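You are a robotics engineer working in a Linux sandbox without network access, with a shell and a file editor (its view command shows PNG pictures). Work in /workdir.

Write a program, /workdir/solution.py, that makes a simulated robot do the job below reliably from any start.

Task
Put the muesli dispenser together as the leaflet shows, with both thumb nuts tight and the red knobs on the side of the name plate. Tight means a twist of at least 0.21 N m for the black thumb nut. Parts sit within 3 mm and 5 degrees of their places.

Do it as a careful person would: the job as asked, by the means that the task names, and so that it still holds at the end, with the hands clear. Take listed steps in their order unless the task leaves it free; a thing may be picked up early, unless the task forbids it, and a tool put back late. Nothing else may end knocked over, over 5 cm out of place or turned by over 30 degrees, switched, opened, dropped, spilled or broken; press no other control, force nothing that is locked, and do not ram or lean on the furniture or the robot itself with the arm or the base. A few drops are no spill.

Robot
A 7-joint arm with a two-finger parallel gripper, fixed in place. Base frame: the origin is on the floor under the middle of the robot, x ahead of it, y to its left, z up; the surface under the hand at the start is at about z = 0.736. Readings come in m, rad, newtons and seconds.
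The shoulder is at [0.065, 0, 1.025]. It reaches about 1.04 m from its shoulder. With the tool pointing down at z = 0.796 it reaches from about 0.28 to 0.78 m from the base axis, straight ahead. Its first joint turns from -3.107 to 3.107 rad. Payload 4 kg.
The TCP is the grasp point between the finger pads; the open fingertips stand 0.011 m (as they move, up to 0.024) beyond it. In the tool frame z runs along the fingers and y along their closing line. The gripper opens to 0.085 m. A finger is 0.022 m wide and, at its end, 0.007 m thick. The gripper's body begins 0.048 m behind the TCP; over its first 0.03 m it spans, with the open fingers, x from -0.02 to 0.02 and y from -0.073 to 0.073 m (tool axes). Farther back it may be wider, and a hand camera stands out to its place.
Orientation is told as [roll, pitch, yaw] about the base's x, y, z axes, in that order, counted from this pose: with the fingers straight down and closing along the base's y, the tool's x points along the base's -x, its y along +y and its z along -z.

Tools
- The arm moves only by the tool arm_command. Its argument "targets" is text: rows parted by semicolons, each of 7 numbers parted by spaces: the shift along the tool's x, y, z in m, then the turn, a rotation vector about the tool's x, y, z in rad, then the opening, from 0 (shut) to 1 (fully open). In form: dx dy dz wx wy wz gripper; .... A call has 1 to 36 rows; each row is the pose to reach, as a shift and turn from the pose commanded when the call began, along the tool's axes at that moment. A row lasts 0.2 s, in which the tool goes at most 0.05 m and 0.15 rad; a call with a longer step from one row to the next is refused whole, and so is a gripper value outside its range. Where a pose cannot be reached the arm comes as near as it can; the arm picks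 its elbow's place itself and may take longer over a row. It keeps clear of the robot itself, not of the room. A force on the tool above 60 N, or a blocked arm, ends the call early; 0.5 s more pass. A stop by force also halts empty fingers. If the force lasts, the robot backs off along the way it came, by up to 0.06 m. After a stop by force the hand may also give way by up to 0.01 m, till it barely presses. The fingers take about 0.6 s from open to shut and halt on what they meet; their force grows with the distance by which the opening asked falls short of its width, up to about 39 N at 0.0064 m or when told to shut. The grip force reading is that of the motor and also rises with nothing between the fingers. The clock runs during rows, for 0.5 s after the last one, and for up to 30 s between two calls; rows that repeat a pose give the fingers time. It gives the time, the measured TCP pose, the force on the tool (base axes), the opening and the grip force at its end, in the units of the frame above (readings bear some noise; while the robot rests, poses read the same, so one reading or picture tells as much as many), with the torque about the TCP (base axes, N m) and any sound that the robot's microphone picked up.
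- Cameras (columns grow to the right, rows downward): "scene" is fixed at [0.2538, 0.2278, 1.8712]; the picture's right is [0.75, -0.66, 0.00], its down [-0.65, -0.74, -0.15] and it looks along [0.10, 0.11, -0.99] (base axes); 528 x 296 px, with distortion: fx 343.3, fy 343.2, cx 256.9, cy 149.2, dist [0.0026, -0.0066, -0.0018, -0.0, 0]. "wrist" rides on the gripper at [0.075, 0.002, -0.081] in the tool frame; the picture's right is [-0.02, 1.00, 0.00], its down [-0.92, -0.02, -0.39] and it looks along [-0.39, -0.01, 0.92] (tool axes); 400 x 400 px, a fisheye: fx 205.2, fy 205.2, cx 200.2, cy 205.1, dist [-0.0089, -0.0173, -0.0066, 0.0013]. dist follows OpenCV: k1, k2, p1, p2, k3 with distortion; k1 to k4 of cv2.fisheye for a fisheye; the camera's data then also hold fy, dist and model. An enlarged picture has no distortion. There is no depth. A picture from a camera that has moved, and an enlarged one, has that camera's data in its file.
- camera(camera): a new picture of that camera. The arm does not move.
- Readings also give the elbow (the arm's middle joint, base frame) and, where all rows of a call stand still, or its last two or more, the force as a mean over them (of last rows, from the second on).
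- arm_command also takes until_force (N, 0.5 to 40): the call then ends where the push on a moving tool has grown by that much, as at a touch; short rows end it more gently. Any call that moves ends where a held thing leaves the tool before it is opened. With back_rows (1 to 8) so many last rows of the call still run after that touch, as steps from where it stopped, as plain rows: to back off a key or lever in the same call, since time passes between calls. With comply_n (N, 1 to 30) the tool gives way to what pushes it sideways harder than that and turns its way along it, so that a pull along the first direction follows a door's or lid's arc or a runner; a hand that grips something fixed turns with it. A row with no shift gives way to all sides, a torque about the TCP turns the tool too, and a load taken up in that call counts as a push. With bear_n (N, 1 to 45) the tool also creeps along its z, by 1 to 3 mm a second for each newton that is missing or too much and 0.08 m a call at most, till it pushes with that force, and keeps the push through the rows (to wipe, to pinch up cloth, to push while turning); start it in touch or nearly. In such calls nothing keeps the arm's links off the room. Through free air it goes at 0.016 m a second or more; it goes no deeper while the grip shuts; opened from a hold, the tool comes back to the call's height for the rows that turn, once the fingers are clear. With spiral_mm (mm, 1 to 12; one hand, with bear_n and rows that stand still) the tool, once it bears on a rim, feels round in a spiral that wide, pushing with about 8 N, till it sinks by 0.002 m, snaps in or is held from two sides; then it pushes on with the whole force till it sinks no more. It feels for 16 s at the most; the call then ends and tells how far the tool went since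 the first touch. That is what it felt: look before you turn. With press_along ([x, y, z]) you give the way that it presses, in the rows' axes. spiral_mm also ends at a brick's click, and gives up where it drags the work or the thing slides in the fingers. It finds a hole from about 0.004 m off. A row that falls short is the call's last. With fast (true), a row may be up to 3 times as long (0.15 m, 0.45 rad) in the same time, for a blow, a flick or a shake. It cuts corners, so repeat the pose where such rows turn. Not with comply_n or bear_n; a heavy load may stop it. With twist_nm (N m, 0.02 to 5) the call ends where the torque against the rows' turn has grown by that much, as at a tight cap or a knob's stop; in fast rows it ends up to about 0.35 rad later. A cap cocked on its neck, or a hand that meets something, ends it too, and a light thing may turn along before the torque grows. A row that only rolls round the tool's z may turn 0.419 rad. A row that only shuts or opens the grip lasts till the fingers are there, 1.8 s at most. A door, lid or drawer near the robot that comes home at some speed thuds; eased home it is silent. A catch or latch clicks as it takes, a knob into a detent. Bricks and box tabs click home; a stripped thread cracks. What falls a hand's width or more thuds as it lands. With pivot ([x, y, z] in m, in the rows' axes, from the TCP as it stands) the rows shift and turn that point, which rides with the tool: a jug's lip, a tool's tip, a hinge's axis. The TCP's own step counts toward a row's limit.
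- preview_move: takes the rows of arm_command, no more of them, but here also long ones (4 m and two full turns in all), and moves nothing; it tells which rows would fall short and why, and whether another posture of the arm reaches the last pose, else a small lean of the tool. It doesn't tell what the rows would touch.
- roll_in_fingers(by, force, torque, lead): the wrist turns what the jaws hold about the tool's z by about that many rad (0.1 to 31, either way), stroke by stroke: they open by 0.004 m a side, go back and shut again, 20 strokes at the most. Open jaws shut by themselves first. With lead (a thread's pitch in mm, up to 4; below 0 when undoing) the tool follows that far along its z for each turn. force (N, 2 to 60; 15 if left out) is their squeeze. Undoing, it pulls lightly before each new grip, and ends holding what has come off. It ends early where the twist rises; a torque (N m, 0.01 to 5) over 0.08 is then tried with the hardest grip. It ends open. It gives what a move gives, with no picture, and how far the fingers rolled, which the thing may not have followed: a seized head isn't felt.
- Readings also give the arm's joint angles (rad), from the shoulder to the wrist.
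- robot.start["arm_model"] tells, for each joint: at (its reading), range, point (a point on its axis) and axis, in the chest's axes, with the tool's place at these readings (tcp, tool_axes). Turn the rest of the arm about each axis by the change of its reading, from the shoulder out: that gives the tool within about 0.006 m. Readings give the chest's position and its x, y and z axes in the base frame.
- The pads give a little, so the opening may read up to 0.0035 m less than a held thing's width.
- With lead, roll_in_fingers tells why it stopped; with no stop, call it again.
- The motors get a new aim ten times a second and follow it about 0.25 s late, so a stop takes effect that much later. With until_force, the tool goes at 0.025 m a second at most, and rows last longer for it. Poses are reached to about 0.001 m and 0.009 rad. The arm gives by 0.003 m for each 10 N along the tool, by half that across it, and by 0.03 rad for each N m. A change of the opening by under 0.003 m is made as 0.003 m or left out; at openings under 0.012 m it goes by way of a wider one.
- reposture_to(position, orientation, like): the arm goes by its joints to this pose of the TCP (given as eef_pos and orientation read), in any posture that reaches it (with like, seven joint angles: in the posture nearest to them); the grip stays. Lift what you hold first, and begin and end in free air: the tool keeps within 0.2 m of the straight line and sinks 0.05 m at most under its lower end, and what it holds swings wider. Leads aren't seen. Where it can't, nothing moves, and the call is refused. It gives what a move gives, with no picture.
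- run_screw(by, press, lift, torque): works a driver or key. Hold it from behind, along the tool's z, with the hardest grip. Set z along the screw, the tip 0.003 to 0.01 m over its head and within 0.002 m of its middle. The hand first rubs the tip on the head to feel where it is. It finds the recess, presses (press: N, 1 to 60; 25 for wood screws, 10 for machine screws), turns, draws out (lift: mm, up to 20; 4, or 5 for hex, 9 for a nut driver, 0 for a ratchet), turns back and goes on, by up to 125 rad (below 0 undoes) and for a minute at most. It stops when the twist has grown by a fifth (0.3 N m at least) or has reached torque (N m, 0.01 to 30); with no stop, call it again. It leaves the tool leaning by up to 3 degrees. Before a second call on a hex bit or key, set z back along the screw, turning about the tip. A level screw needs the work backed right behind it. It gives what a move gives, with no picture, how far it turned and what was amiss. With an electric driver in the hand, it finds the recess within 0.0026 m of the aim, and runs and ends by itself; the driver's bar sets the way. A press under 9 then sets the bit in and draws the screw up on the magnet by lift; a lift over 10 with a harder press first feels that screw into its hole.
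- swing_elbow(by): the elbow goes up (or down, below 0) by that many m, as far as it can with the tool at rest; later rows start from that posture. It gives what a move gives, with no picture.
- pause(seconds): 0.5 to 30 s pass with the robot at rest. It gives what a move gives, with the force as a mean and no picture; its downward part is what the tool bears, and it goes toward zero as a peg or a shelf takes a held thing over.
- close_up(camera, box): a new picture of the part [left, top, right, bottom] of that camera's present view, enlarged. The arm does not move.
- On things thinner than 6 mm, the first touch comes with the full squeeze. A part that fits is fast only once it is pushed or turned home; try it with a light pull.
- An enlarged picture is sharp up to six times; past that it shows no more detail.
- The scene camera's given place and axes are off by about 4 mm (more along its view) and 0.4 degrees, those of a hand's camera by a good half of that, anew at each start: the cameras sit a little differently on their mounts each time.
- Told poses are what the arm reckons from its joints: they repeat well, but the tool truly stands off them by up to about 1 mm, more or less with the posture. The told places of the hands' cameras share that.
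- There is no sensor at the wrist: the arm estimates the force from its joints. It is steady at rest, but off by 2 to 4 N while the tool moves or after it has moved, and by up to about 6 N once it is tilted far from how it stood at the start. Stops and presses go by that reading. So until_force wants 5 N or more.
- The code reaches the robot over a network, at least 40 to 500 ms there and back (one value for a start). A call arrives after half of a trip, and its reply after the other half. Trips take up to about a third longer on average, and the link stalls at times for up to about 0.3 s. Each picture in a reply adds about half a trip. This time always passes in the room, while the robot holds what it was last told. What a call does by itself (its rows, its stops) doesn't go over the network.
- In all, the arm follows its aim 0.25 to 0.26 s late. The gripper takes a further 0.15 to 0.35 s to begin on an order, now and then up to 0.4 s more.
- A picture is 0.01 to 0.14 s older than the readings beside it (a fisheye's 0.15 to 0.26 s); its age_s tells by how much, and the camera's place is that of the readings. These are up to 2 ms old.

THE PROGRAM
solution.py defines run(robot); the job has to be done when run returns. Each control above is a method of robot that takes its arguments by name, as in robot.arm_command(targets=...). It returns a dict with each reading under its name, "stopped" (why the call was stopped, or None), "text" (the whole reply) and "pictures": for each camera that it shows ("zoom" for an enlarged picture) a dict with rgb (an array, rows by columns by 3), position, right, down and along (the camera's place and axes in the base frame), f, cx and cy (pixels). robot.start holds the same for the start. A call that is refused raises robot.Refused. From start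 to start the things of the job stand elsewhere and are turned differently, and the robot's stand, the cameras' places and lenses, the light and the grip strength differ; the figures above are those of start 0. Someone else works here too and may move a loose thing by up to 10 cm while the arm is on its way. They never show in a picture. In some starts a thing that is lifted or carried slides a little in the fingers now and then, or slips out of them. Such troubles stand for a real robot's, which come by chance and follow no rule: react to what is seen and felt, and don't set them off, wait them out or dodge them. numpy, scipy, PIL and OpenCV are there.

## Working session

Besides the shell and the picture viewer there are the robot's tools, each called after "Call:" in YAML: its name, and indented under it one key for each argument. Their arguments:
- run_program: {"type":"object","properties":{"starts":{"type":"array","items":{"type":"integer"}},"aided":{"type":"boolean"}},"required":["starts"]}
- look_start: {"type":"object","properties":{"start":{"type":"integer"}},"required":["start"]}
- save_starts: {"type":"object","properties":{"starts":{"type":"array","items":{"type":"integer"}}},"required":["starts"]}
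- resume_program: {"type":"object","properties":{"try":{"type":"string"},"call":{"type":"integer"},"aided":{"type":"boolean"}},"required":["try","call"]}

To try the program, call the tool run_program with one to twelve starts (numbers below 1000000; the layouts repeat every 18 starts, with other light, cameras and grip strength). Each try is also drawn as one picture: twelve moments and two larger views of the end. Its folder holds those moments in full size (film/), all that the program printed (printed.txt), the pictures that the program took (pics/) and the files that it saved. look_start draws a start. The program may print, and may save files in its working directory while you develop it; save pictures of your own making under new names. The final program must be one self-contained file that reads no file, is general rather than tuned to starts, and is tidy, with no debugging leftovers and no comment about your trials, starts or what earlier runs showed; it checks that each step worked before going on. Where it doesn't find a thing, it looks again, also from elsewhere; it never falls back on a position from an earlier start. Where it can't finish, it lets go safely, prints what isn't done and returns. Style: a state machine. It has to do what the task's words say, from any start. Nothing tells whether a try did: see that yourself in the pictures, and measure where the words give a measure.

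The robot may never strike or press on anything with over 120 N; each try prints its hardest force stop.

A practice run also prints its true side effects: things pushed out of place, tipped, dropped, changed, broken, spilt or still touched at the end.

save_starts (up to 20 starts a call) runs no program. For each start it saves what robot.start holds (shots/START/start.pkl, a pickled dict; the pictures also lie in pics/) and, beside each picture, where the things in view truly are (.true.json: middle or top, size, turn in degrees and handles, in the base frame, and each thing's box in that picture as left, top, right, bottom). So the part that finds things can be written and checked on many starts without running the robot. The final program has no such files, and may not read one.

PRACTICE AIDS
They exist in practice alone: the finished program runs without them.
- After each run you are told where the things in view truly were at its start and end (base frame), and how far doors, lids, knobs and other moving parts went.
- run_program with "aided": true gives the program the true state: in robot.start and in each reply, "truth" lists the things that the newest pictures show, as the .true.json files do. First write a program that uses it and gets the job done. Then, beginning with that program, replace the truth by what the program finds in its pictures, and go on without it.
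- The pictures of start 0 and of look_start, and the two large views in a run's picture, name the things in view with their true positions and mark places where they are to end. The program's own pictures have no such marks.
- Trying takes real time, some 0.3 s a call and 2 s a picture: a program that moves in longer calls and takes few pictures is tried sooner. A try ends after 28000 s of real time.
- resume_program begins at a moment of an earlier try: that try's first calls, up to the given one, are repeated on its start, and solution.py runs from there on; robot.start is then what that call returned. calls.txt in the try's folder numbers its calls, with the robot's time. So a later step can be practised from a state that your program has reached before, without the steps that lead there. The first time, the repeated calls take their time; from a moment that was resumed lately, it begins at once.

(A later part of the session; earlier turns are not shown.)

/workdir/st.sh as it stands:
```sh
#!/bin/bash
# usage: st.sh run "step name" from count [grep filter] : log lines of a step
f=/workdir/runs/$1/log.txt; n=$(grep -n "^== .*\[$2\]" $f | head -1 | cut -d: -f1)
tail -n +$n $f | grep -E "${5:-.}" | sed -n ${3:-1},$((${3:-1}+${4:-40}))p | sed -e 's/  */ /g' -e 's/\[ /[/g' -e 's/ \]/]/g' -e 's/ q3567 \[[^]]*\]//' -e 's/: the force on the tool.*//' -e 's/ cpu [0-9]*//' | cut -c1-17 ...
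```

Call:
run_program:
  starts: [113,115,118,119,120,121,122,123]
  aided: true

```text
start 113: the program ran to its end; ended at 1287 s after 880 calls; force stops 0; side effects: none; picture: runs/017_start113/film.png
truly, at the start (base frame, m): muesli dispenser base middle [0.512, 0.026, 0.809], turned -86.0 degrees; crumb pan middle [0.276, 0.331, 0.747], turned 105.0 degrees; wire grate middle [0.412, -0.406, 0.754], turned 95.0 degrees; dispenser deck middle [0.359, -0.002, 0.743], turned -79.0 degrees; portion chute middle [0.544, 0.361, 0.781], turned 154.0 degrees; paddle wheel middle [0.4, 0.402, 0.756], turned 168.0 degrees; muesli hopper middle [0.678, 0.42, 0.803], turned -132.0 degrees; muesli hopper lid middle [0.43, 0.265, 0.756], turned -78.0 degrees; portion chute middle [0.658, -0.053, 0.781], turned -176.0 degrees; paddle wheel middle [0.518, -0.382, 0.756], turned 0.0 degrees; muesli hopper middle [0.655, -0.364, 0.803], turned 16.0 degrees; muesli hopper lid middle [0.586, -0.227, 0.756], turned -71.0 degrees; black thumb nut middle [0.6, 0.182, 0.746], turned 9.0 degrees; black thumb nut middle [0.723, -0.223, 0.746], turned -176.0 degrees; muesli dispenser leaflet middle [0.814, 0.078, 0.882], turned -79.0 degrees
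truly, at the end (base frame, m): muesli dispenser base middle [0.512, 0.026, 0.809], turned -86.0 degrees; crumb pan middle [0.512, 0.027, 0.76], turned -85.0 degrees; wire grate middle [0.511, 0.027, 0.771], turned 95.0 degrees; dispenser deck middle [0.512, 0.027, 0.867], turned -86.0 degrees; portion chute middle [0.508, 0.081, 0.888], turned 94.0 degrees; paddle wheel middle [0.4, 0.402, 0.756], turned 168.0 degrees; muesli hopper middle [0.678, 0.42, 0.803], turned -132.0 degrees; muesli hopper lid middle [0.43, 0.265, 0.756], turned -78.0 degrees; portion chute middle [0.65, 0.082, 0.766], turned 109.0 degrees; paddle wheel middle [0.496, 0.081, 0.896], turned 94.0 degrees; muesli hopper middle [0.506, -0.266, 0.786], turned 60.0 degrees; muesli hopper lid middle [0.594, -0.229, 0.756], turned -85.0 degrees; black thumb nut middle [0.503, 0.154, 0.884], turned 4.0 degrees; black thumb nut middle [0.522, -0.102, 0.885], turned 37.0 degrees
bring: test drop
align: the part has slid too far in the fingers
retry: the part does not go home
bring: test drop
The fingers slip on the left nut before the twist reads 0.25 N m.
bring: test drop
The fingers slip on the right nut before the twist reads 0.25 N m.
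bring: test drop
bring: test drop
plan: there is no way to take the right chute
plan: there is no way to take the right chute
plan: there is no way to take the right chute
plan: there is no way to take the right chute
bring: test drop
bring: test drop
grasp: the fingers missed
grasp: something is in the fingers' way
grasp: the fingers missed
grasp: the fingers missed
The dispenser is put together.

start 115: the program ran to its end; ended at 968 s after 609 calls; force stops 0; side effects: none; picture: runs/017_start115/film.png
truly, at the start (base frame, m): muesli dispenser base middle [0.475, -0.234, 0.801], turned 80.0 degrees; crumb pan middle [0.347, 0.096, 0.741], turned -100.0 degrees; wire grate middle [0.275, -0.458, 0.748], turned -89.0 degrees; dispenser deck middle [0.321, -0.196, 0.738], turned -100.0 degrees; portion chute middle [0.67, -0.033, 0.775], turned -22.0 degrees; paddle wheel middle [0.477, 0.206, 0.75], turned 75.0 degrees; muesli hopper middle [0.743, 0.065, 0.796], turned 45.0 degrees; muesli hopper lid middle [0.554, 0.06, 0.75], turned -102.0 degrees; portion chute middle [0.578, -0.471, 0.775], turned 179.0 degrees; paddle wheel middle [0.359, -0.649, 0.75], turned 3.0 degrees; muesli hopper middle [0.539, -0.636, 0.796], turned 131.0 degrees; muesli hopper lid middle [0.422, -0.482, 0.75], turned -102.0 degrees; black thumb nut middle [0.716, 0.177, 0.74], turned 178.0 degrees; black thumb nut middle [0.68, -0.527, 0.74], turned 173.0 degrees; muesli dispenser leaflet middle [0.783, -0.281, 0.875], turned -99.0 degrees
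truly, at the end (base frame, m): muesli dispenser base middle [0.475, -0.234, 0.801], turned 80.0 degrees; crumb pan middle [0.476, -0.235, 0.754], turned 80.0 degrees; wire grate middle [0.476, -0.235, 0.764], turned -99.0 degrees; dispenser deck middle [0.475, -0.234, 0.858], turned -100.0 degrees; portion chute middle [0.704, -0.054, 0.777], turned -16.0 degrees; paddle wheel middle [0.477, 0.206, 0.75], turned 75.0 degrees; muesli hopper middle [0.743, 0.065, 0.796], turned 45.0 degrees; muesli hopper lid middle [0.554, 0.06, 0.75], turned -102.0 degrees; portion chute middle [0.466, -0.287, 0.878], turned -100.0 degrees; paddle wheel middle [0.479, -0.289, 0.886], turned -100.0 degrees; muesli hopper middle [0.374, 0.067, 0.779], turned 57.0 degrees; muesli hopper lid middle [0.422, -0.482, 0.75], turned -102.0 degrees; black thumb nut middle [0.454, -0.357, 0.875], turned -88.0 degrees; black thumb nut middle [0.68, -0.527, 0.74], turned 173.0 degrees
grasp: the fingers missed
bring: stopped in row 5: the held thing left the tool; the commanded pose is now the measured one
The fingers slip on the left nut before the twist reads 0.25 N m.
plan: there is no way to take the right nut
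plan: there is no way to take the right nut
plan: there is no way to take the right nut
plan: there is no way to take the right nut
plan: there is no way to take the right nut
bring: test drop
bring: test drop
plan: there is no way to take the right chute
plan: there is no way to take the right chute
plan: there is no way to take the right chute
bring: test drop
bring: test drop
grasp: something is in the fingers' way
grasp: the fingers missed
find_parts: not in sight: hopper
find_parts: not in sight: hopper
The dispenser is put together.

start 118: the program ran to its end; ended at 850 s after 526 calls; force stops 0; side effects: none; picture: runs/017_start118/film.png
truly, at the start (base frame, m): muesli dispenser base middle [0.593, 0.107, 0.82], turned -78.0 degrees; crumb pan middle [0.388, 0.394, 0.757], turned -91.0 degrees; wire grate middle [0.474, -0.24, 0.764], turned 98.0 degrees; dispenser deck middle [0.446, 0.04, 0.753], turned -95.0 degrees; portion chute middle [0.725, 0.164, 0.792], turned -79.0 degrees; paddle wheel middle [0.396, 0.606, 0.766], turned 135.0 degrees; muesli hopper middle [0.618, 0.558, 0.814], turned 93.0 degrees; muesli hopper lid middle [0.62, 0.414, 0.766], turned -122.0 degrees; portion chute middle [0.743, -0.101, 0.792], turned 70.0 degrees; paddle wheel middle [0.647, -0.259, 0.766], turned 122.0 degrees; muesli hopper middle [0.802, -0.259, 0.814], turned 26.0 degrees; muesli hopper lid middle [0.629, -0.118, 0.766], turned -97.0 degrees; black thumb nut middle [0.275, 0.523, 0.756], turned -77.0 degrees; black thumb nut middle [0.694, -0.192, 0.756], turned -136.0 degrees
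truly, at the end (base frame, m): muesli dispenser base middle [0.593, 0.107, 0.82], turned -78.0 degrees; crumb pan middle [0.593, 0.107, 0.771], turned 101.0 degrees; wire grate middle [0.594, 0.106, 0.781], turned 101.0 degrees; dispenser deck middle [0.593, 0.106, 0.878], turned -78.0 degrees; portion chute middle [0.582, 0.161, 0.9], turned -79.0 degrees; paddle wheel middle [0.569, 0.159, 0.908], turned -79.0 degrees; muesli hopper middle [0.618, 0.558, 0.814], turned 93.0 degrees; muesli hopper lid middle [0.62, 0.414, 0.766], turned -122.0 degrees; portion chute middle [0.957, -0.063, 0.776], turned -118.0 degrees; paddle wheel middle [0.647, -0.259, 0.766], turned 122.0 degrees; muesli hopper middle [0.778, 0.155, 0.799], turned 53.0 degrees; muesli hopper lid middle [0.625, -0.121, 0.766], turned -84.0 degrees; black thumb nut middle [0.567, 0.234, 0.898], turned 71.0 degrees; black thumb nut middle [0.62, -0.02, 0.898], turned -48.0 degrees
bring: test drop
approach: the pan is not where it was
bring: test drop
The fingers slip on the right nut before the twist reads 0.25 N m.
bring: test drop
bring: test drop
plan: there is no way to take the right chute
plan: there is no way to take the right chute
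plan: there is no way to take the right chute
plan: there is no way to take the right chute
bring: test drop
plan: there is no way to take the left hopper
plan: there is no way to take the left hopper
plan: there is no way to take the left hopper
plan: there is no way to take the left hopper
The dispenser is put together.

start 119: the program ran to its end; ended at 1565 s after 841 calls; force stops 0; side effects: md grate was dropped, not set down; picture: runs/017_start119/film.png
truly, at the start (base frame, m): muesli dispenser base middle [0.575, 0.112, 0.802], turned -62.0 degrees; crumb pan middle [0.304, 0.279, 0.741], turned -65.0 degrees; wire grate middle [0.577, -0.236, 0.748], turned -61.0 degrees; dispenser deck middle [0.46, 0.04, 0.738], turned -67.0 degrees; portion chute middle [0.357, 0.459, 0.775], turned 178.0 degrees; paddle wheel middle [0.489, 0.639, 0.75], turned 17.0 degrees; muesli hopper middle [0.529, 0.444, 0.796], turned 90.0 degrees; muesli hopper lid middle [0.426, 0.306, 0.75], turned -64.0 degrees; portion chute middle [0.694, 0.189, 0.775], turned -81.0 degrees; paddle wheel middle [0.842, -0.183, 0.75], turned 111.0 degrees; muesli hopper middle [0.979, -0.092, 0.796], turned -10.0 degrees; muesli hopper lid middle [0.686, -0.065, 0.75], turned -180.0 degrees; black thumb nut middle [0.303, 0.54, 0.74], turned -55.0 degrees; black thumb nut middle [0.745, -0.216, 0.74], turned -10.0 degrees
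truly, at the end (base frame, m): muesli dispenser base middle [0.575, 0.112, 0.802], turned -62.0 degrees; crumb pan middle [0.575, 0.111, 0.754], turned 118.0 degrees; wire grate middle [0.581, 0.101, 0.771], turned -62.0 degrees; dispenser deck middle [0.575, 0.112, 0.859], turned -62.0 degrees; portion chute middle [0.55, 0.159, 0.879], turned 118.0 degrees; paddle wheel middle [0.59, 0.058, 0.888], turned 118.0 degrees; muesli hopper middle [0.616, 0.376, 0.78], turned 73.0 degrees; muesli hopper lid middle [0.601, 0.064, 1.047], turned -104.0 degrees; portion chute middle [0.601, 0.064, 0.879], turned 118.0 degrees; paddle wheel middle [0.539, 0.153, 0.888], turned -62.0 degrees; muesli hopper middle [0.601, 0.064, 0.974], turned 158.0 degrees; muesli hopper lid middle [0.686, -0.065, 0.75], turned -180.0 degrees; black thumb nut middle [0.515, 0.223, 0.876], turned -13.0 degrees; black thumb nut middle [0.634, 0.001, 0.877], turned -164.0 degrees
grasp: something is in the fingers' way
bring: test drop
grasp: something is in the fingers' way
grasp: something is in the fingers' way
The fingers slip on the right nut before the twist reads 0.25 N m.
bring: test drop
bring: test drop
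bring: test drop
bring: test drop
bring: test drop
grasp: the fingers missed
grasp: the fingers missed
bring: test drop
bring: test drop
The dispenser is put together.

start 120: the program ran to its end; ended at 1060 s after 713 calls; force stops 0; side effects: none; picture: runs/017_start120/film.png
truly, at the start (base frame, m): muesli dispenser base middle [0.457, 0.333, 0.809], turned -47.0 degrees; crumb pan middle [0.126, 0.493, 0.746], turned -69.0 degrees; wire grate middle [0.472, 0.014, 0.753], turned -53.0 degrees; dispenser deck middle [0.297, 0.257, 0.742], turned -41.0 degrees; portion chute middle [0.283, 0.533, 0.781], turned 26.0 degrees; paddle wheel middle [0.286, 0.618, 0.755], turned 135.0 degrees; muesli hopper middle [0.388, 0.643, 0.803], turned 38.0 degrees; muesli hopper lid middle [0.138, 0.705, 0.755], turned 41.0 degrees; portion chute middle [0.724, 0.207, 0.781], turned -13.0 degrees; paddle wheel middle [0.657, -0.016, 0.755], turned 134.0 degrees; muesli hopper middle [0.79, 0.093, 0.803], turned -153.0 degrees; muesli hopper lid middle [0.608, 0.134, 0.755], turned 0.0 degrees; black thumb nut middle [0.434, 0.729, 0.745], turned 9.0 degrees; black thumb nut middle [0.676, -0.157, 0.745], turned 89.0 degrees
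truly, at the end (base frame, m): muesli dispenser base middle [0.457, 0.333, 0.809], turned -47.0 degrees; crumb pan middle [0.457, 0.334, 0.759], turned 133.0 degrees; wire grate middle [0.459, 0.337, 0.77], turned 133.0 degrees; dispenser deck middle [0.457, 0.333, 0.868], turned -47.0 degrees; portion chute middle [0.495, 0.292, 0.89], turned 133.0 degrees; paddle wheel middle [0.286, 0.618, 0.755], turned 135.0 degrees; muesli hopper middle [0.496, 0.292, 0.989], turned -68.0 degrees; muesli hopper lid middle [0.138, 0.705, 0.755], turned 41.0 degrees; portion chute middle [0.434, -0.014, 0.781], turned -88.0 degrees; paddle wheel middle [0.486, 0.283, 0.898], turned 133.0 degrees; muesli hopper middle [0.79, 0.093, 0.803], turned -153.0 degrees; muesli hopper lid middle [0.497, 0.292, 1.065], turned 20.0 degrees; black thumb nut middle [0.426, 0.857, 0.75], turned -149.0 degrees; black thumb nut middle [0.368, 0.429, 0.888], turned -78.0 degrees
bring: test drop
The fingers slip on the left nut before the twist reads 0.25 N m.
bring: test drop
set_down: there is no free way
plan: there is no way to take the right nut
plan: there is no way to take the right nut
bring: test drop
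approach: the chute is not where it was
bring: test drop
bring: test drop
bring: test drop
The dispenser is put together.

start 121: the program ran to its end; ended at 1307 s after 787 calls; force stops 0; side effects: md hopper0 on the floor; picture: runs/017_start121/film.png
truly, at the start (base frame, m): muesli dispenser base middle [0.453, -0.241, 0.817], turned -112.0 degrees; crumb pan middle [0.392, 0.118, 0.752], turned -113.0 degrees; wire grate middle [0.218, -0.482, 0.759], turned -108.0 degrees; dispenser deck middle [0.294, -0.186, 0.748], turned -110.0 degrees; portion chute middle [0.645, -0.165, 0.788], turned 43.0 degrees; paddle wheel middle [0.579, 0.187, 0.761], turned 51.0 degrees; muesli hopper middle [0.698, 0.171, 0.811], turned -22.0 degrees; muesli hopper lid middle [0.537, 0.02, 0.761], turned -115.0 degrees; portion chute middle [0.616, -0.258, 0.788], turned -140.0 degrees; paddle wheel middle [0.407, -0.65, 0.761], turned 179.0 degrees; muesli hopper middle [0.529, -0.607, 0.811], turned -137.0 degrees; muesli hopper lid middle [0.375, -0.456, 0.761], turned -123.0 degrees; black thumb nut middle [0.501, 0.261, 0.751], turned -103.0 degrees; black thumb nut middle [0.317, -0.7, 0.751], turned -129.0 degrees; muesli dispenser leaflet middle [0.769, -0.32, 0.884], turned -105.0 degrees
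truly, at the end (base frame, m): muesli dispenser base middle [0.453, -0.241, 0.817], turned -112.0 degrees; crumb pan middle [0.454, -0.241, 0.766], turned 68.0 degrees; wire grate middle [0.207, -0.484, 0.759], turned -101.0 degrees; dispenser deck middle [0.453, -0.24, 0.877], turned -112.0 degrees; portion chute middle [0.431, -0.294, 0.899], turned 68.0 degrees; paddle wheel middle [0.582, 0.186, 0.761], turned 47.0 degrees; muesli hopper lid middle [0.537, 0.02, 0.761], turned -115.0 degrees; portion chute middle [0.608, -0.341, 0.772], turned 120.0 degrees; paddle wheel middle [0.419, -0.288, 0.908], turned -112.0 degrees; muesli hopper middle [0.529, -0.607, 0.811], turned -137.0 degrees; muesli hopper lid middle [0.388, -0.463, 0.761], turned -112.0 degrees; black thumb nut middle [0.524, 0.144, 0.756], turned 96.0 degrees; black thumb nut middle [0.402, -0.365, 0.897], turned -67.0 degrees
bring: test drop
inspect: the arm fell short
inspect: the arm fell short
inspect: the arm fell short
inspect: the arm fell short
inspect: the arm fell short
inspect: the arm fell short
inspect: the arm fell short
bring: test drop
grasp: the fingers missed
The fingers slip on the right nut before the twist reads 0.25 N m.
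bring: test drop
bring: test drop
bring: test drop
plan: there is no way to take the right hopper
plan: there is no way to take the right hopper
plan: there is no way to take the right hopper
plan: there is no way to take the right hopper
The dispenser is put together.

start 122: the program ran to its end; ended at 918 s after 539 calls; force stops 0; side effects: md chute1 was dropped, not set down; picture: runs/017_start122/film.png
truly, at the start (base frame, m): muesli dispenser base middle [0.487, 0.348, 0.806], turned -47.0 degrees; crumb pan middle [0.138, 0.412, 0.745], turned 132.0 degrees; wire grate middle [0.529, -0.007, 0.751], turned -48.0 degrees; dispenser deck middle [0.349, 0.214, 0.741], turned -52.0 degrees; portion chute middle [0.177, 0.647, 0.778], turned 111.0 degrees; paddle wheel middle [0.214, 0.56, 0.753], turned -62.0 degrees; muesli hopper middle [0.398, 0.737, 0.8], turned -102.0 degrees; muesli hopper lid middle [0.296, 0.475, 0.753], turned -38.0 degrees; portion chute middle [0.72, 0.277, 0.778], turned -81.0 degrees; paddle wheel middle [0.747, 0.02, 0.753], turned 105.0 degrees; muesli hopper middle [0.852, 0.214, 0.8], turned 58.0 degrees; muesli hopper lid middle [0.64, 0.187, 0.753], turned -157.0 degrees; black thumb nut middle [0.529, 0.534, 0.744], turned 156.0 degrees; black thumb nut middle [0.624, 0.029, 0.744], turned 164.0 degrees
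truly, at the end (base frame, m): muesli dispenser base middle [0.487, 0.348, 0.806], turned -47.0 degrees; crumb pan middle [0.488, 0.348, 0.758], turned -47.0 degrees; wire grate middle [0.49, 0.348, 0.768], turned 134.0 degrees; dispenser deck middle [0.487, 0.348, 0.863], turned -47.0 degrees; portion chute middle [0.177, 0.647, 0.778], turned 111.0 degrees; paddle wheel middle [0.214, 0.56, 0.753], turned -62.0 degrees; muesli hopper middle [0.398, 0.737, 0.8], turned -102.0 degrees; muesli hopper lid middle [0.296, 0.475, 0.753], turned -38.0 degrees; portion chute middle [0.669, 0.309, 0.778], turned -71.0 degrees; paddle wheel middle [0.747, 0.02, 0.753], turned 105.0 degrees; muesli hopper middle [0.852, 0.214, 0.8], turned 58.0 degrees; muesli hopper lid middle [0.64, 0.187, 0.753], turned -157.0 degrees; black thumb nut middle [0.529, 0.534, 0.744], turned 156.0 degrees; black thumb nut middle [0.503, 0.031, 0.748], turned -123.0 degrees
approach: the pan is not where it was
lift: stopped in row 6: the held thing left the tool; the commanded pose is now the measured one
bring: test drop
set_down: stopped in row 5: the held thing left the tool; the commanded pose is now the measured one
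plan: there is no way to take the right nut
approach: the nut is not where it was
plan: there is no way to take the right nut
plan: there is no way to take the right nut
plan: there is no way to take the right nut
approach: the arm fell short
approach: the arm fell short
approach: the arm fell short
approach: the arm fell short
bring: test drop
approach: the arm fell short
approach: the arm fell short
approach: the arm fell short
approach: the arm fell short
approach: the arm fell short
The dispenser is put together.

start 123: the program ran to its end; ended at 1233 s after 863 calls; force stops 0; side effects: md hopper0 on the floor; picture: runs/017_start123/film.png
truly, at the start (base frame, m): muesli dispenser base middle [0.38, 0.429, 0.807], turned -36.0 degrees; crumb pan middle [0.007, 0.512, 0.747], turned -44.0 degrees; wire grate middle [0.591, 0.033, 0.754], turned 131.0 degrees; dispenser deck middle [0.255, 0.287, 0.743], turned 137.0 degrees; portion chute middle [0.363, 0.636, 0.781], turned 85.0 degrees; paddle wheel middle [-0.111, 0.678, 0.756], turned -4.0 degrees; muesli hopper middle [0.127, 0.805, 0.802], turned 122.0 degrees; muesli hopper lid middle [0.178, 0.626, 0.755], turned -144.0 degrees; portion chute middle [0.468, 0.505, 0.781], turned -39.0 degrees; paddle wheel middle [0.739, 0.136, 0.756], turned -127.0 degrees; muesli hopper middle [0.726, 0.354, 0.802], turned -23.0 degrees; muesli hopper lid middle [0.498, 0.201, 0.755], turned -65.0 degrees; black thumb nut middle [0.092, 0.645, 0.746], turned 125.0 degrees; black thumb nut middle [0.408, 0.147, 0.746], turned 48.0 degrees
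truly, at the end (base frame, m): muesli dispenser base middle [0.38, 0.429, 0.807], turned -36.0 degrees; crumb pan middle [0.38, 0.428, 0.76], turned -36.0 degrees; wire grate middle [0.382, 0.43, 0.77], turned 144.0 degrees; dispenser deck middle [0.38, 0.428, 0.864], turned 144.0 degrees; portion chute middle [0.423, 0.397, 0.884], turned 144.0 degrees; paddle wheel middle [0.33, 0.45, 0.893], turned -37.0 degrees; muesli hopper middle [-0.173, 1.188, 0.045], turned -147.0 degrees; muesli hopper lid middle [0.178, 0.626, 0.755], turned -144.0 degrees; portion chute middle [0.337, 0.46, 0.884], turned -37.0 degrees; paddle wheel middle [0.416, 0.387, 0.893], turned -36.0 degrees; muesli hopper middle [0.931, 0.422, 0.785], turned 171.0 degrees; muesli hopper lid middle [0.498, 0.201, 0.755], turned -65.0 degrees; black thumb nut middle [0.279, 0.504, 0.883], turned -66.0 degrees; black thumb nut middle [0.481, 0.355, 0.883], turned -91.0 degrees
The fingers slip on the left nut before the twist reads 0.25 N m.
bring: test drop
The fingers slip on the right nut before the twist reads 0.25 N m.
bring: test drop
bring: test drop
bring: test drop
bring: test drop
find_parts: not in sight: hopper
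find_parts: not in sight: hopper
find_parts: not in sight: hopper
find_parts: not in sight: hopper
find_parts: not in sight: hopper
find_parts: not in sight: hopper
find_parts: not in sight: hopper
The dispenser is put together.
```

```bash
cd /workdir && for s in 113 115 118 119 120 121 122 123; do echo "=== $s"; grep -E "^## (DROP|SKIP|NEWPLACE)|TROUBLE|END" runs/017_start$s/log.txt | grep -v "test drop" | cut -c1-130 | uniq | head -40; done
```

```text
=== 113
## DROP pan share 0.24 height 171 at [303.9 320.1 918.4]
## NEWPLACE pan [306. 320. 747.] yaw 83.0 tilt 0 call 62
## NEWPLACE pan [504.  47. 920.] yaw -75.0 tilt 1 call 85
## NEWPLACE grate [512.  26. 812.] yaw 94.0 tilt 0 call 134
!! TROUBLE align grate the part has slid too far in the fingers
!! TROUBLE retry grate the part does not go home
## NEWPLACE grate [ 416. -408.  754.] yaw 95.0 tilt 0 call 453
## NEWPLACE grate [510.  30. 812.] yaw 95.0 tilt 0 call 458
## NEWPLACE pan [512.  27. 760.] yaw -85.0 tilt 0 call 474
## DROP left nut share 0.00 height 60 at [598.9 182.2 806.1]
## NEWPLACE nut [613. 230. 746.] yaw 17.0 tilt 0 call 531
## NEWPLACE nut [503. 154. 885.] yaw -90.0 tilt 0 call 562
## DROP right nut share 0.00 height 60 at [ 723.2 -222.7  806.1]
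## NEWPLACE nut [ 522. -103.  916.] yaw -160.0 tilt 1 call 614
## NEWPLACE nut [ 522. -102.  885.] yaw 128.0 tilt 0 call 625
## DROP left chute share 0.00 height 60 at [542.7 361.6 841.6]
## NEWPLACE chute [509.  81. 944.] yaw 94.0 tilt 0 call 677
## DROP right chute share 0.83 height 170 at [540.9 -31.8 951.4]
## NEWPLACE chute [541. -35. 914.] yaw -101.0 tilt 0 call 706
!! TROUBLE plan right chute there is no way to take the right chute
## SKIP right chute
## DROP left wheel share 0.55 height 187 at [ 577.  -204.   942.9]
## NEWPLACE wheel [ 391. -284.  756.] yaw 13.0 tilt 180 call 749
## NEWPLACE lid [ 594. -229.  756.] yaw -85.0 tilt 0 call 749
## NEWPLACE chute [650.  82. 766.] yaw 109.0 tilt 90 call 771
## NEWPLACE wheel [496.  81. 976.] yaw 94.0 tilt 180 call 771
## DROP left hopper share 0.00 height 60 at [ 653.4 -363.3  863.4]
## NEWPLACE hopper [ 515. -398.  786.] yaw 104.0 tilt 90 call 802
## NEWPLACE hopper [ 499. -337.  786.] yaw 104.0 tilt 90 call 820
!! TROUBLE grasp left hopper the fingers missed
## NEWPLACE hopper [ 501. -320.  786.] yaw 94.0 tilt 90 call 839
!! TROUBLE grasp left hopper something is in the fingers' way
## NEWPLACE hopper [ 498. -284.  786.] yaw 94.0 tilt 90 call 840
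## NEWPLACE hopper [ 497. -266.  786.] yaw 86.0 tilt 90 call 856
!! TROUBLE grasp left hopper the fingers missed
## NEWPLACE hopper [ 506. -266.  786.] yaw 60.0 tilt 90 call 875
!! TROUBLE grasp left hopper the fingers missed
## SKIP left hopper
END real 1229
=== 115
## NEWPLACE pan [ 486. -174.  911.] yaw 102.0 tilt 2 call 59
## NEWPLACE grate [ 238. -513.  748.] yaw -89.0 tilt 0 call 90
!! TROUBLE grasp grate the fingers missed
!! TROUBLE bring grate stopped in row 5: the held thing left the tool; the commanded pose is now the measured one
## NEWPLACE grate [ 236. -488.  748.] yaw -87.0 tilt 0 call 116
## NEWPLACE grate [ 477. -235.  809.] yaw -100.0 tilt 0 call 139
## NEWPLACE nut [ 452. -357.  907.] yaw 95.0 tilt 1 call 210
## NEWPLACE nut [ 454. -357.  876.] yaw 4.0 tilt 0 call 221
!! TROUBLE plan right nut there is no way to take the right nut
## SKIP right nut
## DROP left chute share 0.00 height 60 at [ 580.9 -470.6  834.4]
## DROP right chute share 0.45 height 171 at [656.3 -48.6 944.8]
## NEWPLACE chute [704. -54. 777.] yaw -16.0 tilt 36 call 331
!! TROUBLE plan right chute there is no way to take the right chute
## SKIP right chute
## DROP left wheel share 0.78 height 204 at [ 401.1 -372.3  953.3]
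## NEWPLACE wheel [ 340. -558.  750.] yaw 108.0 tilt 120 call 387
## NEWPLACE wheel [ 480. -289.  963.] yaw -100.0 tilt 175 call 429
## DROP left hopper share 0.00 height 61 at [ 539.5 -634.4  856.1]
## NEWPLACE hopper [ 469. -762.  779.] yaw 154.0 tilt 90 call 460
## NEWPLACE hopper [380.  76. 779.] yaw 40.0 tilt 90 call 501
!! TROUBLE grasp left hopper something is in the fingers' way
## NEWPLACE hopper [374.  67. 779.] yaw 57.0 tilt 90 call 544
!! TROUBLE grasp left hopper the fingers missed
!! TROUBLE find_parts left hopper not in sight: hopper
## SKIP left hopper
END real 906
=== 118
## DROP pan share 0.00 height 60 at [387.8 394.8 818.1]
## NEWPLACE pan [461. 417. 757.] yaw -91.0 tilt 0 call 72
## NEWPLACE pan [473. 420. 757.] yaw -91.0 tilt 0 call 73
!! TROUBLE approach pan the pan is not where it was
## NEWPLACE pan [587. 122. 927.] yaw 112.0 tilt 1 call 98
## NEWPLACE grate [594. 106. 824.] yaw 102.0 tilt 0 call 167
## DROP left nut share 0.59 height 170 at [403.3 445.7 926.7]
## NEWPLACE nut [403. 446. 756.] yaw -92.0 tilt 0 call 242
## NEWPLACE nut [568. 234. 928.] yaw -123.0 tilt 0 call 262
## NEWPLACE nut [567. 234. 898.] yaw 162.0 tilt 0 call 273
## NEWPLACE nut [620. -20. 898.] yaw 44.0 tilt 0 call 315
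## DROP left chute share 0.00 height 60 at [725.9 163.8 851.7]
## DROP right chute share 0.39 height 210 at [ 701.   -95.5 1002.4]
## NEWPLACE chute [957. -63. 776.] yaw -118.0 tilt 90 call 400
## NEWPLACE lid [ 625. -121.  766.] yaw -84.0 tilt 0 call 400
!! TROUBLE plan right chute there is no way to take the right chute
## SKIP right chute
## NEWPLACE wheel [570. 160. 991.] yaw -78.0 tilt 0 call 463
## NEWPLACE hopper [ 732.  -23. 1011.] yaw 43.0 tilt 1 call 492
## DROP left hopper share 0.66 height 196 at [ 731.6  -24.4 1009.9]
## NEWPLACE hopper [778. 155. 799.] yaw 53.0 tilt 62 call 493
!! TROUBLE plan left hopper there is no way to take the left hopper
## SKIP left hopper
END real 847
=== 119
## NEWPLACE pan [258. 357. 741.] yaw -65.0 tilt 0 call 52
!! TROUBLE grasp pan something is in the fingers' way
## NEWPLACE pan [556. 157. 912.] yaw 134.0 tilt 1 call 75
## NEWPLACE grate [579. 102. 922.] yaw -62.0 tilt 1 call 113
## DROP grate share 0.76 height 172 at [578.1 101.9 918.8]
## NEWPLACE grate [580. 102. 771.] yaw -62.0 tilt 4 call 116
!! TROUBLE grasp grate something is in the fingers' way
## SKIP grate
## NEWPLACE nut [516. 223. 908.] yaw -17.0 tilt 1 call 221
## NEWPLACE nut [515. 223. 877.] yaw -109.0 tilt 0 call 232
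## NEWPLACE nut [635.   2. 908.] yaw 13.0 tilt 0 call 263
## NEWPLACE nut [634.   1. 877.] yaw -67.0 tilt 0 call 274
## DROP left chute share 0.00 height 59 at [357.9 457.5 833.3]
## NEWPLACE chute [550. 158. 933.] yaw 118.0 tilt 0 call 326
## DROP right chute share 0.00 height 60 at [693.4 188.2 834. ]
## NEWPLACE chute [681. 279. 760.] yaw 98.0 tilt 90 call 358
## NEWPLACE chute [600.  63. 934.] yaw 118.0 tilt 0 call 416
## DROP left wheel share 0.00 height 60 at [ 621.3 -265.9  808.6]
## NEWPLACE wheel [ 591. -237.  750.] yaw -116.0 tilt 0 call 464
## NEWPLACE wheel [541. 154. 968.] yaw -62.0 tilt 0 call 484
## DROP right wheel share 0.29 height 171 at [295.3 437.3 919.8]
## NEWPLACE wheel [237. 270. 750.] yaw -97.0 tilt 180 call 533
## NEWPLACE wheel [515.  49. 967.] yaw 118.0 tilt 179 call 553
## DROP left hopper share 0.00 height 60 at [527.9 443.  855.1]
## NEWPLACE hopper [625. 348. 780.] yaw 45.0 tilt 90 call 588
## NEWPLACE hopper [625. 361. 779.] yaw 58.0 tilt 90 call 605
!! TROUBLE grasp left hopper the fingers missed
## NEWPLACE hopper [616. 375. 780.] yaw 73.0 tilt 90 call 624
!! TROUBLE grasp left hopper the fingers missed
## NEWPLACE hopper [975. -93. 797.] yaw -16.0 tilt 2 call 644
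## SKIP left hopper
## NEWPLACE hopper [ 601.   96. 1013.] yaw 16.0 tilt 1 call 720
## DROP right hopper share 0.92 height 216 at [ 600.    94.7 1011.3]
## NEWPLACE hopper [755. 141. 783.] yaw 109.0 tilt 62 call 721
## NEWPLACE hopper [723.  72. 782.] yaw 57.0 tilt 62 call 722
## NEWPLACE hopper [ 602.   64. 1015.] yaw 158.0 tilt 0 call 770
## DROP right lid share 0.00 height 60 at [424.6 304.9 808.7]
## NEWPLACE lid [ 600.   64. 1085.] yaw -104.0 tilt 0 call 826
END real 1367
=== 120
## NEWPLACE pan [453. 336. 916.] yaw 134.0 tilt 0 call 58
## NEWPLACE grate [470. 233. 949.] yaw 97.0 tilt 16 call 131
## DROP deck share 0.92 height 172 at [429.5 321.2 914.8]
## NEWPLACE deck [369. 278. 750.] yaw -52.0 tilt 169 call 169
## NEWPLACE nut [366. 428. 916.] yaw 118.0 tilt 0 call 230
## NEWPLACE nut [368. 429. 889.] yaw 31.0 tilt 0 call 244
## DROP right nut share 0.41 height 169 at [470.1 672.5 915. ]
## NEWPLACE nut [426. 857. 750.] yaw -149.0 tilt 90 call 295
!! TROUBLE set_down right nut there is no free way
!! TROUBLE plan right nut there is no way to take the right nut
## SKIP right nut
## DROP left chute share 0.70 height 171 at [333.1 336.4 952.2]
## NEWPLACE chute [260. 212. 765.] yaw 83.0 tilt 90 call 349
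## NEWPLACE chute [433. -17. 784.] yaw -91.0 tilt 16 call 476
## NEWPLACE chute [433. -11. 783.] yaw -91.0 tilt 9 call 477
## NEWPLACE chute [434.   1. 783.] yaw -91.0 tilt 7 call 478
!! TROUBLE approach left chute the chute is not where it was
## SKIP left chute
## NEWPLACE chute [434.  -4. 781.] yaw -91.0 tilt 0 call 479
## DROP right chute share 0.21 height 115 at [365.4 130.6 896.6]
## NEWPLACE wheel [526. 252. 973.] yaw -68.0 tilt 0 call 581
## DROP right wheel share 0.94 height 223 at [507.2 267.5 978. ]
## NEWPLACE wheel [308. 185. 755.] yaw -34.0 tilt 180 call 583
## NEWPLACE hopper [ 493.  291. 1030.] yaw -69.0 tilt 0 call 638
## DROP right lid share 0.00 height 60 at [607.3 134.  815.1]
## NEWPLACE lid [ 495.  293. 1102.] yaw 20.0 tilt 0 call 698
END real 984
=== 121
## NEWPLACE pan [ 475. -185.  922.] yaw 89.0 tilt 1 call 59
## DROP pan share 0.96 height 85 at [ 454.7 -241.4  837.8]
## NEWPLACE pan [ 454. -241.  766.] yaw 68.0 tilt 0 call 63
!! TROUBLE inspect pan the arm fell short
## SKIP pan
## DROP left nut share 0.00 height 60 at [500.2 260.7 812. ]
## NEWPLACE nut [524. 144. 756.] yaw 96.0 tilt 90 call 293
## NEWPLACE nut [354.  69. 751.] yaw -167.0 tilt 0 call 366
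!! TROUBLE grasp left nut the fingers missed
## SKIP left nut
## NEWPLACE nut [ 402. -364.  930.] yaw 143.0 tilt 0 call 427
## NEWPLACE nut [ 402. -365.  898.] yaw 63.0 tilt 0 call 441
## DROP left chute share 0.00 height 59 at [ 616.6 -256.3  847.8]
## NEWPLACE chute [ 608. -341.  772.] yaw 120.0 tilt 90 call 470
## SKIP left chute
## NEWPLACE chute [ 431. -295.  957.] yaw 68.0 tilt 0 call 624
## DROP right wheel share 0.00 height 60 at [ 409.3 -648.7  821.6]
## NEWPLACE wheel [ 422. -620.  761.] yaw 175.0 tilt 60 call 652
## NEWPLACE wheel [ 419. -288.  992.] yaw -112.0 tilt 1 call 698
## NEWPLACE hopper [ 441. -288. 1041.] yaw -73.0 tilt 0 call 727
## DROP right hopper share 0.99 height 230 at [ 440.7 -287.9 1041.2]
## NEWPLACE grate [ 206. -481.  759.] yaw -103.0 tilt 0 call 728
## NEWPLACE hopper [ 179. -520.  812.] yaw -126.0 tilt 55 call 728
## NEWPLACE lid [ 388. -462.  761.] yaw -113.0 tilt 0 call 728
## NEWPLACE hopper [-805. -237.   68.] yaw -48.0 tilt 96 call 729
## NEWPLACE hopper [-856.   84.   53.] yaw -91.0 tilt 90 call 730
## NEWPLACE hopper [-856.  202.   53.] yaw 86.0 tilt 90 call 731
!! TROUBLE plan right hopper there is no way to take the right hopper
## SKIP right hopper
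END real 1092
=== 122
!! TROUBLE approach pan the pan is not where it was
## NEWPLACE pan [443. 386. 914.] yaw -25.0 tilt 1 call 96
!! TROUBLE lift grate stopped in row 6: the held thing left the tool; the commanded pose is now the measured one
## NEWPLACE grate [509. 256. 937.] yaw 103.0 tilt 17 call 154
## DROP deck share 0.00 height 61 at [349.1 213.1 801.4]
!! TROUBLE set_down left nut stopped in row 5: the held thing left the tool; the commanded pose is now the measured one
## SKIP left nut
## NEWPLACE nut [503.  31. 748.] yaw -123.0 tilt 90 call 405
!! TROUBLE plan right nut there is no way to take the right nut
!! TROUBLE approach right nut the nut is not where it was
!! TROUBLE plan right nut there is no way to take the right nut
## SKIP right nut
!! TROUBLE approach left chute the arm fell short
## DROP left chute share 0.45 height 211 at [669.3 309.6 988.9]
## SKIP left chute
## NEWPLACE chute [669. 309. 778.] yaw -71.0 tilt 0 call 498
!! TROUBLE approach right chute the arm fell short
## SKIP right chute
END real 806
=== 123
## NEWPLACE pan [381. 428. 802.] yaw -37.0 tilt 1 call 58
## NEWPLACE grate [381. 430. 813.] yaw 144.0 tilt 1 call 94
## NEWPLACE nut [280. 504. 914.] yaw 129.0 tilt 0 call 161
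## NEWPLACE nut [279. 504. 883.] yaw 48.0 tilt 0 call 175
## DROP right nut share 0.00 height 60 at [407.4 146.7 806.5]
## NEWPLACE nut [455. 101. 746.] yaw 59.0 tilt 0 call 203
## NEWPLACE nut [482. 356. 913.] yaw 128.0 tilt 0 call 223
## NEWPLACE nut [481. 355. 883.] yaw 18.0 tilt 0 call 241
## DROP right chute share 0.00 height 60 at [362.5 637.1 841.2]
## NEWPLACE chute [366. 643. 781.] yaw 89.0 tilt 0 call 295
## NEWPLACE chute [422. 397. 934.] yaw 143.0 tilt 1 call 315
## NEWPLACE wheel [330. 451. 967.] yaw -36.0 tilt 8 call 344
## DROP right wheel share 0.00 height 61 at [738.3 137.5 816.8]
## NEWPLACE wheel [712. 174. 756.] yaw 178.0 tilt 60 call 372
## NEWPLACE wheel [415. 386. 973.] yaw -36.0 tilt 0 call 415
## DROP left hopper share 0.00 height 59 at [725.5 351.7 861.6]
## NEWPLACE hopper [930. 423. 785.] yaw 171.0 tilt 90 call 446
## SKIP left hopper
## DROP right hopper share 0.00 height 59 at [-30.6 637.3 861.1]
## NEWPLACE hopper [-355. 1080.   55.] yaw 28.0 tilt 97 call 658
## NEWPLACE hopper [-243. 1142.   45.] yaw -147.0 tilt 90 call 659
## NEWPLACE hopper [-173. 1188.   45.] yaw -147.0 tilt 90 call 660
!! TROUBLE find_parts right hopper not in sight: hopper
## SKIP right hopper
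END real 1139
```

```bash
cd /workdir && grep -h "STOP" runs/017_start*/log.txt | grep -iE "twist|torque" | head -8; ./st.sh 017_start113 "left nut" 0 70 | cut -c1-170 | tail -42
```

```text
   c284 t403 arm_ 0.25 [567.2 233.1 916.8] F [-0.  2.  3.] Tz 0.10 w26.9 g29 q3567 [ 0.5 -0.3  1.2 -1.3] STOP in row 14: the torque grew by the amount asked; the commanded pose is now the meas 
   c310 t445 arm_ 0.25 [618.7 -21.1 917.1] F [-0.  1.  2.] Tz -0.06 w26.9 g29 q3567 [ 0.4 -0.3  1.2 -0.5] STOP in row 9: the torque grew by the amount asked; the commanded pose is now the measu 
   c247 t470 arm_ 0.25 [514.9 222.2 894.6] F [-1. -1. -1.] Tz 0.00 w26.1 g34 q3567 [-0.9  0.6  1.2  0.6] STOP in row 6: the torque grew by the amount asked; the commanded pose is now the measu 
   c236 t346 arm_ 0.25 [480.6 354.9 902.5] F [-1. -1. -1.] Tz 0.19 w23.9 g21 q3567 [ 0.6 -0.4  1.2 -0.1] STOP in row 8: the torque grew by the amount asked; the commanded pose is now the measu sed: -e expression #1, char 5: invalid usage of line address 0
```

```bash
cd /workdir && cat st.sh lg.sh; ./st.sh 017_start113 "grate" 1 75 | cut -c1-190
```

```text
#!/bin/bash
# usage: st.sh run "step name" from count [grep filter] : log lines of a step
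f=/workdir/runs/$1/log.txt; n=$(grep -n "^== .*\[$2\]" $f | head -1 | cut -d: -f1)
tail -n +$n $f | grep -E "${5:-.}" | sed -n ${3:-1},$((${3:-1}+${4:-40}))p | sed -e 's/  */ /g' -e 's/\[ /[/g' -e 's/ \]/]/g' -e 's/ q3567 \[[^]]*\]//' -e 's/: the force on the tool.*//' -e 's/ cpu [0-9]*//' | cut -c1-170
#!/bin/bash
# usage: lg.sh run nth before after : the nth TROUBLE
f=/workdir/runs/$1/log.txt; n=$(grep -n TROUBLE $f | sed -n ${2}p | cut -d: -f1)
sed -n $((n-${3:-12})),$((n+${4:-0}))p $f | sed -e 's/  */ /g' -e 's/\[ /[/g' -e 's/ \]/]/g' -e 's/out of reach, approached as far as the arm can/OOR/' | cut -c1-230
== choose [grate] call 118
== plan [grate] call 118
== approach [grate] call 118
 grip grate cost 0.00 w 2.8 polar [-42. 481. 778. -29. 27. 47.] 
 c119 t215 arm_ [419.5 -321.6 928.9] F [-0. 1. -2.] Tz 0.07 w20.0 g0 
 c120 t217 arm_ [419.6 -321.6 929.] F [-0. 1. -2.] Tz 0.09 w14.7 g0 
 fit_part21 grate 0.78/1000 moved [0.5 0.8 -0.] [0. -0. -0.1] true [-0.4 1. -0.4] tilt 0/0.0 yaw 0.2 
 c124 t220 arm_ [416.8 -320.3 837.5] F [0. -0. -3.] Tz -0.14 w14.7 g0 
 fit_part22 grate 0.79/1869 moved [-0.1 0.1 0.] [-0. -0. 0.] true [-0.6 0.9 -0.4] tilt 0/0.0 yaw 0.2 
== grasp [grate] call 127
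 c128 t225 arm_ 10 [417. -320.8 777.8] F [-0. 0. -1.] Tz 0.01 w14.7 g0 
 c129 t227 arm_ [416.9 -320.7 777.7] F [-0. 1. -2.] Tz 0.00 w2.9 g31 
== lift [grate] call 129
 c130 t229 arm_ [417.5 -320.5 837.9] F [0. 0. -4.] Tz -0.12 w2.9 g30 
 fit_load23 grate 0.92/565 moved [0.1 -2. 0.1] [-0.8 0.2 0.4] true [-0.3 0.5 -0.1] tilt 0/0.5 yaw -0.3 
== bring [grate] call 133
## NEWPLACE grate [512. 26. 812.] yaw 94.0 tilt 0 call 134
 c134 t237 arm_ [518.5 110.5 836.5] F [0. 0. -3.] Tz 0.10 w2.9 g31 
== align [grate] call 134
 fit_load24 grate 0.93/571 moved [0.2 -1.4 0.] [-0.5 -0.1 0.5] true [-0.3 0.3 0.6] tilt 0/0.5 yaw 0.2 
 fit_stand25 base 0.65/220 moved [0.3 -0.8 1.1] [0. -0. 0.4] true [-0.5 0.5 1.3] tilt 0/0.0 yaw 0.4 
 OFF [0. 0.4 41.] [0.4 -0.3 -0.5] 
 c138 t241 arm_ [518.2 110.4 812.4] F [-0. -0. -3.] Tz -0.14 w2.9 g31 
 fit_load26 grate 0.89/570 moved [0.2 -0.5 -0.1] [-0.2 -0.3 0.3] true [-1.6 0. 0.] tilt 0/0.3 yaw 0.5 
 fit_stand27 base 0.69/160 moved [-0.5 -0.3 0.9] [0. -0. 0.3] true [-0.9 1. 1.1] tilt 0/0.0 yaw 0.7 
 OFF [-0.8 0.4 17.7] [0.3 -0. -0.5] 
 c142 t244 arm_ [518. 111. 812.2] F [1. 0. -2.] Tz -0.18 w2.9 g31 
 fit_load28 grate 0.91/572 moved [0.2 -0.5 -0.1] [-0.2 -0.3 0.3] true [-1.2 -0. 0.6] tilt 0/0.4 yaw -0.1 
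 fit_stand29 base 0.71/160 moved [-0.6 -0.5 0.4] [0. -0. 0.4] true [-1.4 1.5 0.6] tilt 0/0.0 yaw 1.1 
 OFF [-0.4 -0.5 17.7] [0.3 -0.2 -0.4] 
 c146 t247 arm_ [515.7 111.9 812.1] F [-0. 0. -2.] Tz 0.02 w2.9 g30 
 fit_load30 grate 0.91/570 moved [0.3 -0.4 0.1] [0.1 -0.4 0.3] true [-1.4 0.6 0.5] tilt 1/0.3 yaw 0.4 
 fit_stand31 base 0.70/158 moved [-0.1 -0.2 0.2] [0. -0. 0.1] true [-1.6 1.6 0.5] tilt 0/0.0 yaw 1.1 
 OFF [0.2 0.4 17.7] [0.1 -0.2 -0.] 
== insert [grate] call 149
 c150 t250 arm_ 8 [516.5 112.1 799.9] F [-2. 1. 4.] Tz 0.13 w2.9 g30 
 c151 t252 arm_ 8 [516.4 112.2 797.9] F [-3. -0. 7.] Tz 0.11 w2.9 g31 
 fit_load32 grate 0.83/540 moved [0.1 -0.1 1.4] [-2.3 -0.5 1.1] true [-2.6 0.5 2.] tilt 4/2.4 yaw 1.3 
 fit_stand33 base 0.65/175 moved [0.1 0. 0.3] [0. -0. 0.] true [-1.5 1.5 0.5] tilt 0/0.0 yaw 1.2 
 OFF [0.2 -0.1 5.2] [-2.4 0. 0.9] 
== retry [grate] call 154
 c155 t255 arm_ [517. 111.8 809.9] F [-0. 0. -5.] Tz -0.13 w2.9 g31 
== align [grate] call 155
 fit_load34 grate 0.86/555 moved [0.2 -0.9 0.6] [-2.2 -0.3 0.5] true [-2.2 0.6 1.] tilt 3/2.2 yaw 0.7 
 fit_stand35 base 0.73/162 moved [-0.2 0.1 0.1] [0. -0. 0.1] true [-1.4 1.7 0.4] tilt 0/0.0 yaw 1.2 
 OFF [2.4 -1.2 16.4] [-2.2 0.3 0.1] 
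 c159 t259 arm_ [517.5 109.8 810.6] F [-0. 1. -3.] Tz 0.28 w2.9 g31 
 fit_load36 grate 0.92/543 moved [0.2 -2.4 0.4] [-3.3 -0.2 0.6] true [-1.2 0.6 1.] tilt 2/1.4 yaw -0.1 
 fit_stand37 base 0.63/173 moved [-0.2 -0.8 0.] [0. -0. -0.1] true [-2.2 1.8 0.3] tilt 0/0.0 yaw 1.1 
 OFF [0.2 -2.7 17.5] [-1.4 0.1 0.4] 
 c163 t262 arm_ [516.5 108.6 810.5] F [1. -0. -4.] Tz -0.02 w2.9 g31 
 fit_load38 grate 0.91/550 moved [0.3 -1.6 0.2] [-3.2 -0.2 0.5] true [-1.6 0.2 0.1] tilt 0/0.3 yaw 0.2 
 fit_stand39 base 0.54/194 moved [-0.1 0.1 0.1] [0. -0. 0.3] true [-2.1 2. 0.3] tilt 0/0.0 yaw 1.4 
 OFF [-1. 1.4 17.5] [0.1 0.3 -0.5] 
 c167 t265 arm_ [517.1 109.8 810.9] F [-0. 1. -3.] Tz 0.22 w2.9 g31 
 fit_load40 grate 0.91/545 moved [0.2 -2.5 0.4] [-3.4 -0.2 0.7] true [-0.2 0.8 0.9] tilt 0/0.3 yaw 0.8 
 fit_stand41 base 0.63/158 moved [0.1 -0.1 -0.] [0. -0. -0.2] true [-2.2 1.9 0.2] tilt 0/0.0 yaw 1.2 
 OFF [0.5 -1.3 17.5] [-0.1 -0.3 0.3] 
 c171 t268 arm_ [516.2 109.6 810.6] F [0. 2. -2.] Tz 0.19 w2.9 g31 
 fit_load42 grate 0.91/545 moved [0.2 -2.4 0.4] [-3.4 -0.1 0.7] true [-1.3 0.4 0.2] tilt 0/0.1 yaw 0.9 
 fit_stand43 base 0.63/161 moved [0.1 -0.1 -0.2] [-0. 0. -0.2] true [-2.3 1.8 0.] tilt 0/0.0 yaw 1.0 
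 OFF [0.3 -0.3 18.] [-0. 0.1 0.6] 
== insert [grate] call 174
 c175 t271 arm_ 8 [517. 109.3 799.2] F [-2. -0. 5.] Tz 0.16 w2.9 g30 
 c176 t273 arm_ 8 [516.7 109.3 796.9] F [-2. 1. 7.] Tz 0.13 w2.9 g30 
 fit_load44 grate 0.86/522 moved [0. -1.8 1.9] [-5.7 -0.2 1.] true [-2. -0.1 1.6] tilt 4/2.6 yaw 0.2 
 fit_stand45 base 0.53/174 moved [0.1 -0.4 -0.1] [-0. 0. -0.2] true [-2.7 1.7 0.1] tilt 0/0.0 yaw 0.8 
 OFF [0.1 0.5 5.3] [-2.6 -0.2 0.1] 
== retry [grate] call 179
 c180 t276 arm_ [517. 109.1 809.] F [0. 1. -5.] Tz -0.03 w2.9 g31 
== align [grate] call 180
 fit_load46 grate 0.90/526 moved [0.2 -2.9 1.] [-6.4 -0.3 0.5] true [-1.9 0.1 0.2] tilt 4/3.2 yaw 0.2 
 fit_stand47 base 0.54/173 moved [-0.1 0.4 -0.1] [-0. 0. 0.2] true [-2.3 1.8 0.1] tilt 0/0.0 yaw 1.0 
 OFF [-5. 0.6 15.9] [-3.2 -0.3 -1.1] 
 c184 t280 arm_ [517. 114.7 808.9] F [-1. 0. -2.] Tz 0.03 w2.9 g31 
 fit_load48 grate 0.93/525 moved [0.2 -2.9 0.7] [-6.6 -0.1 0.5] true [-1.3 0.3 0.6] tilt 0/0.2 yaw 0.5 
```

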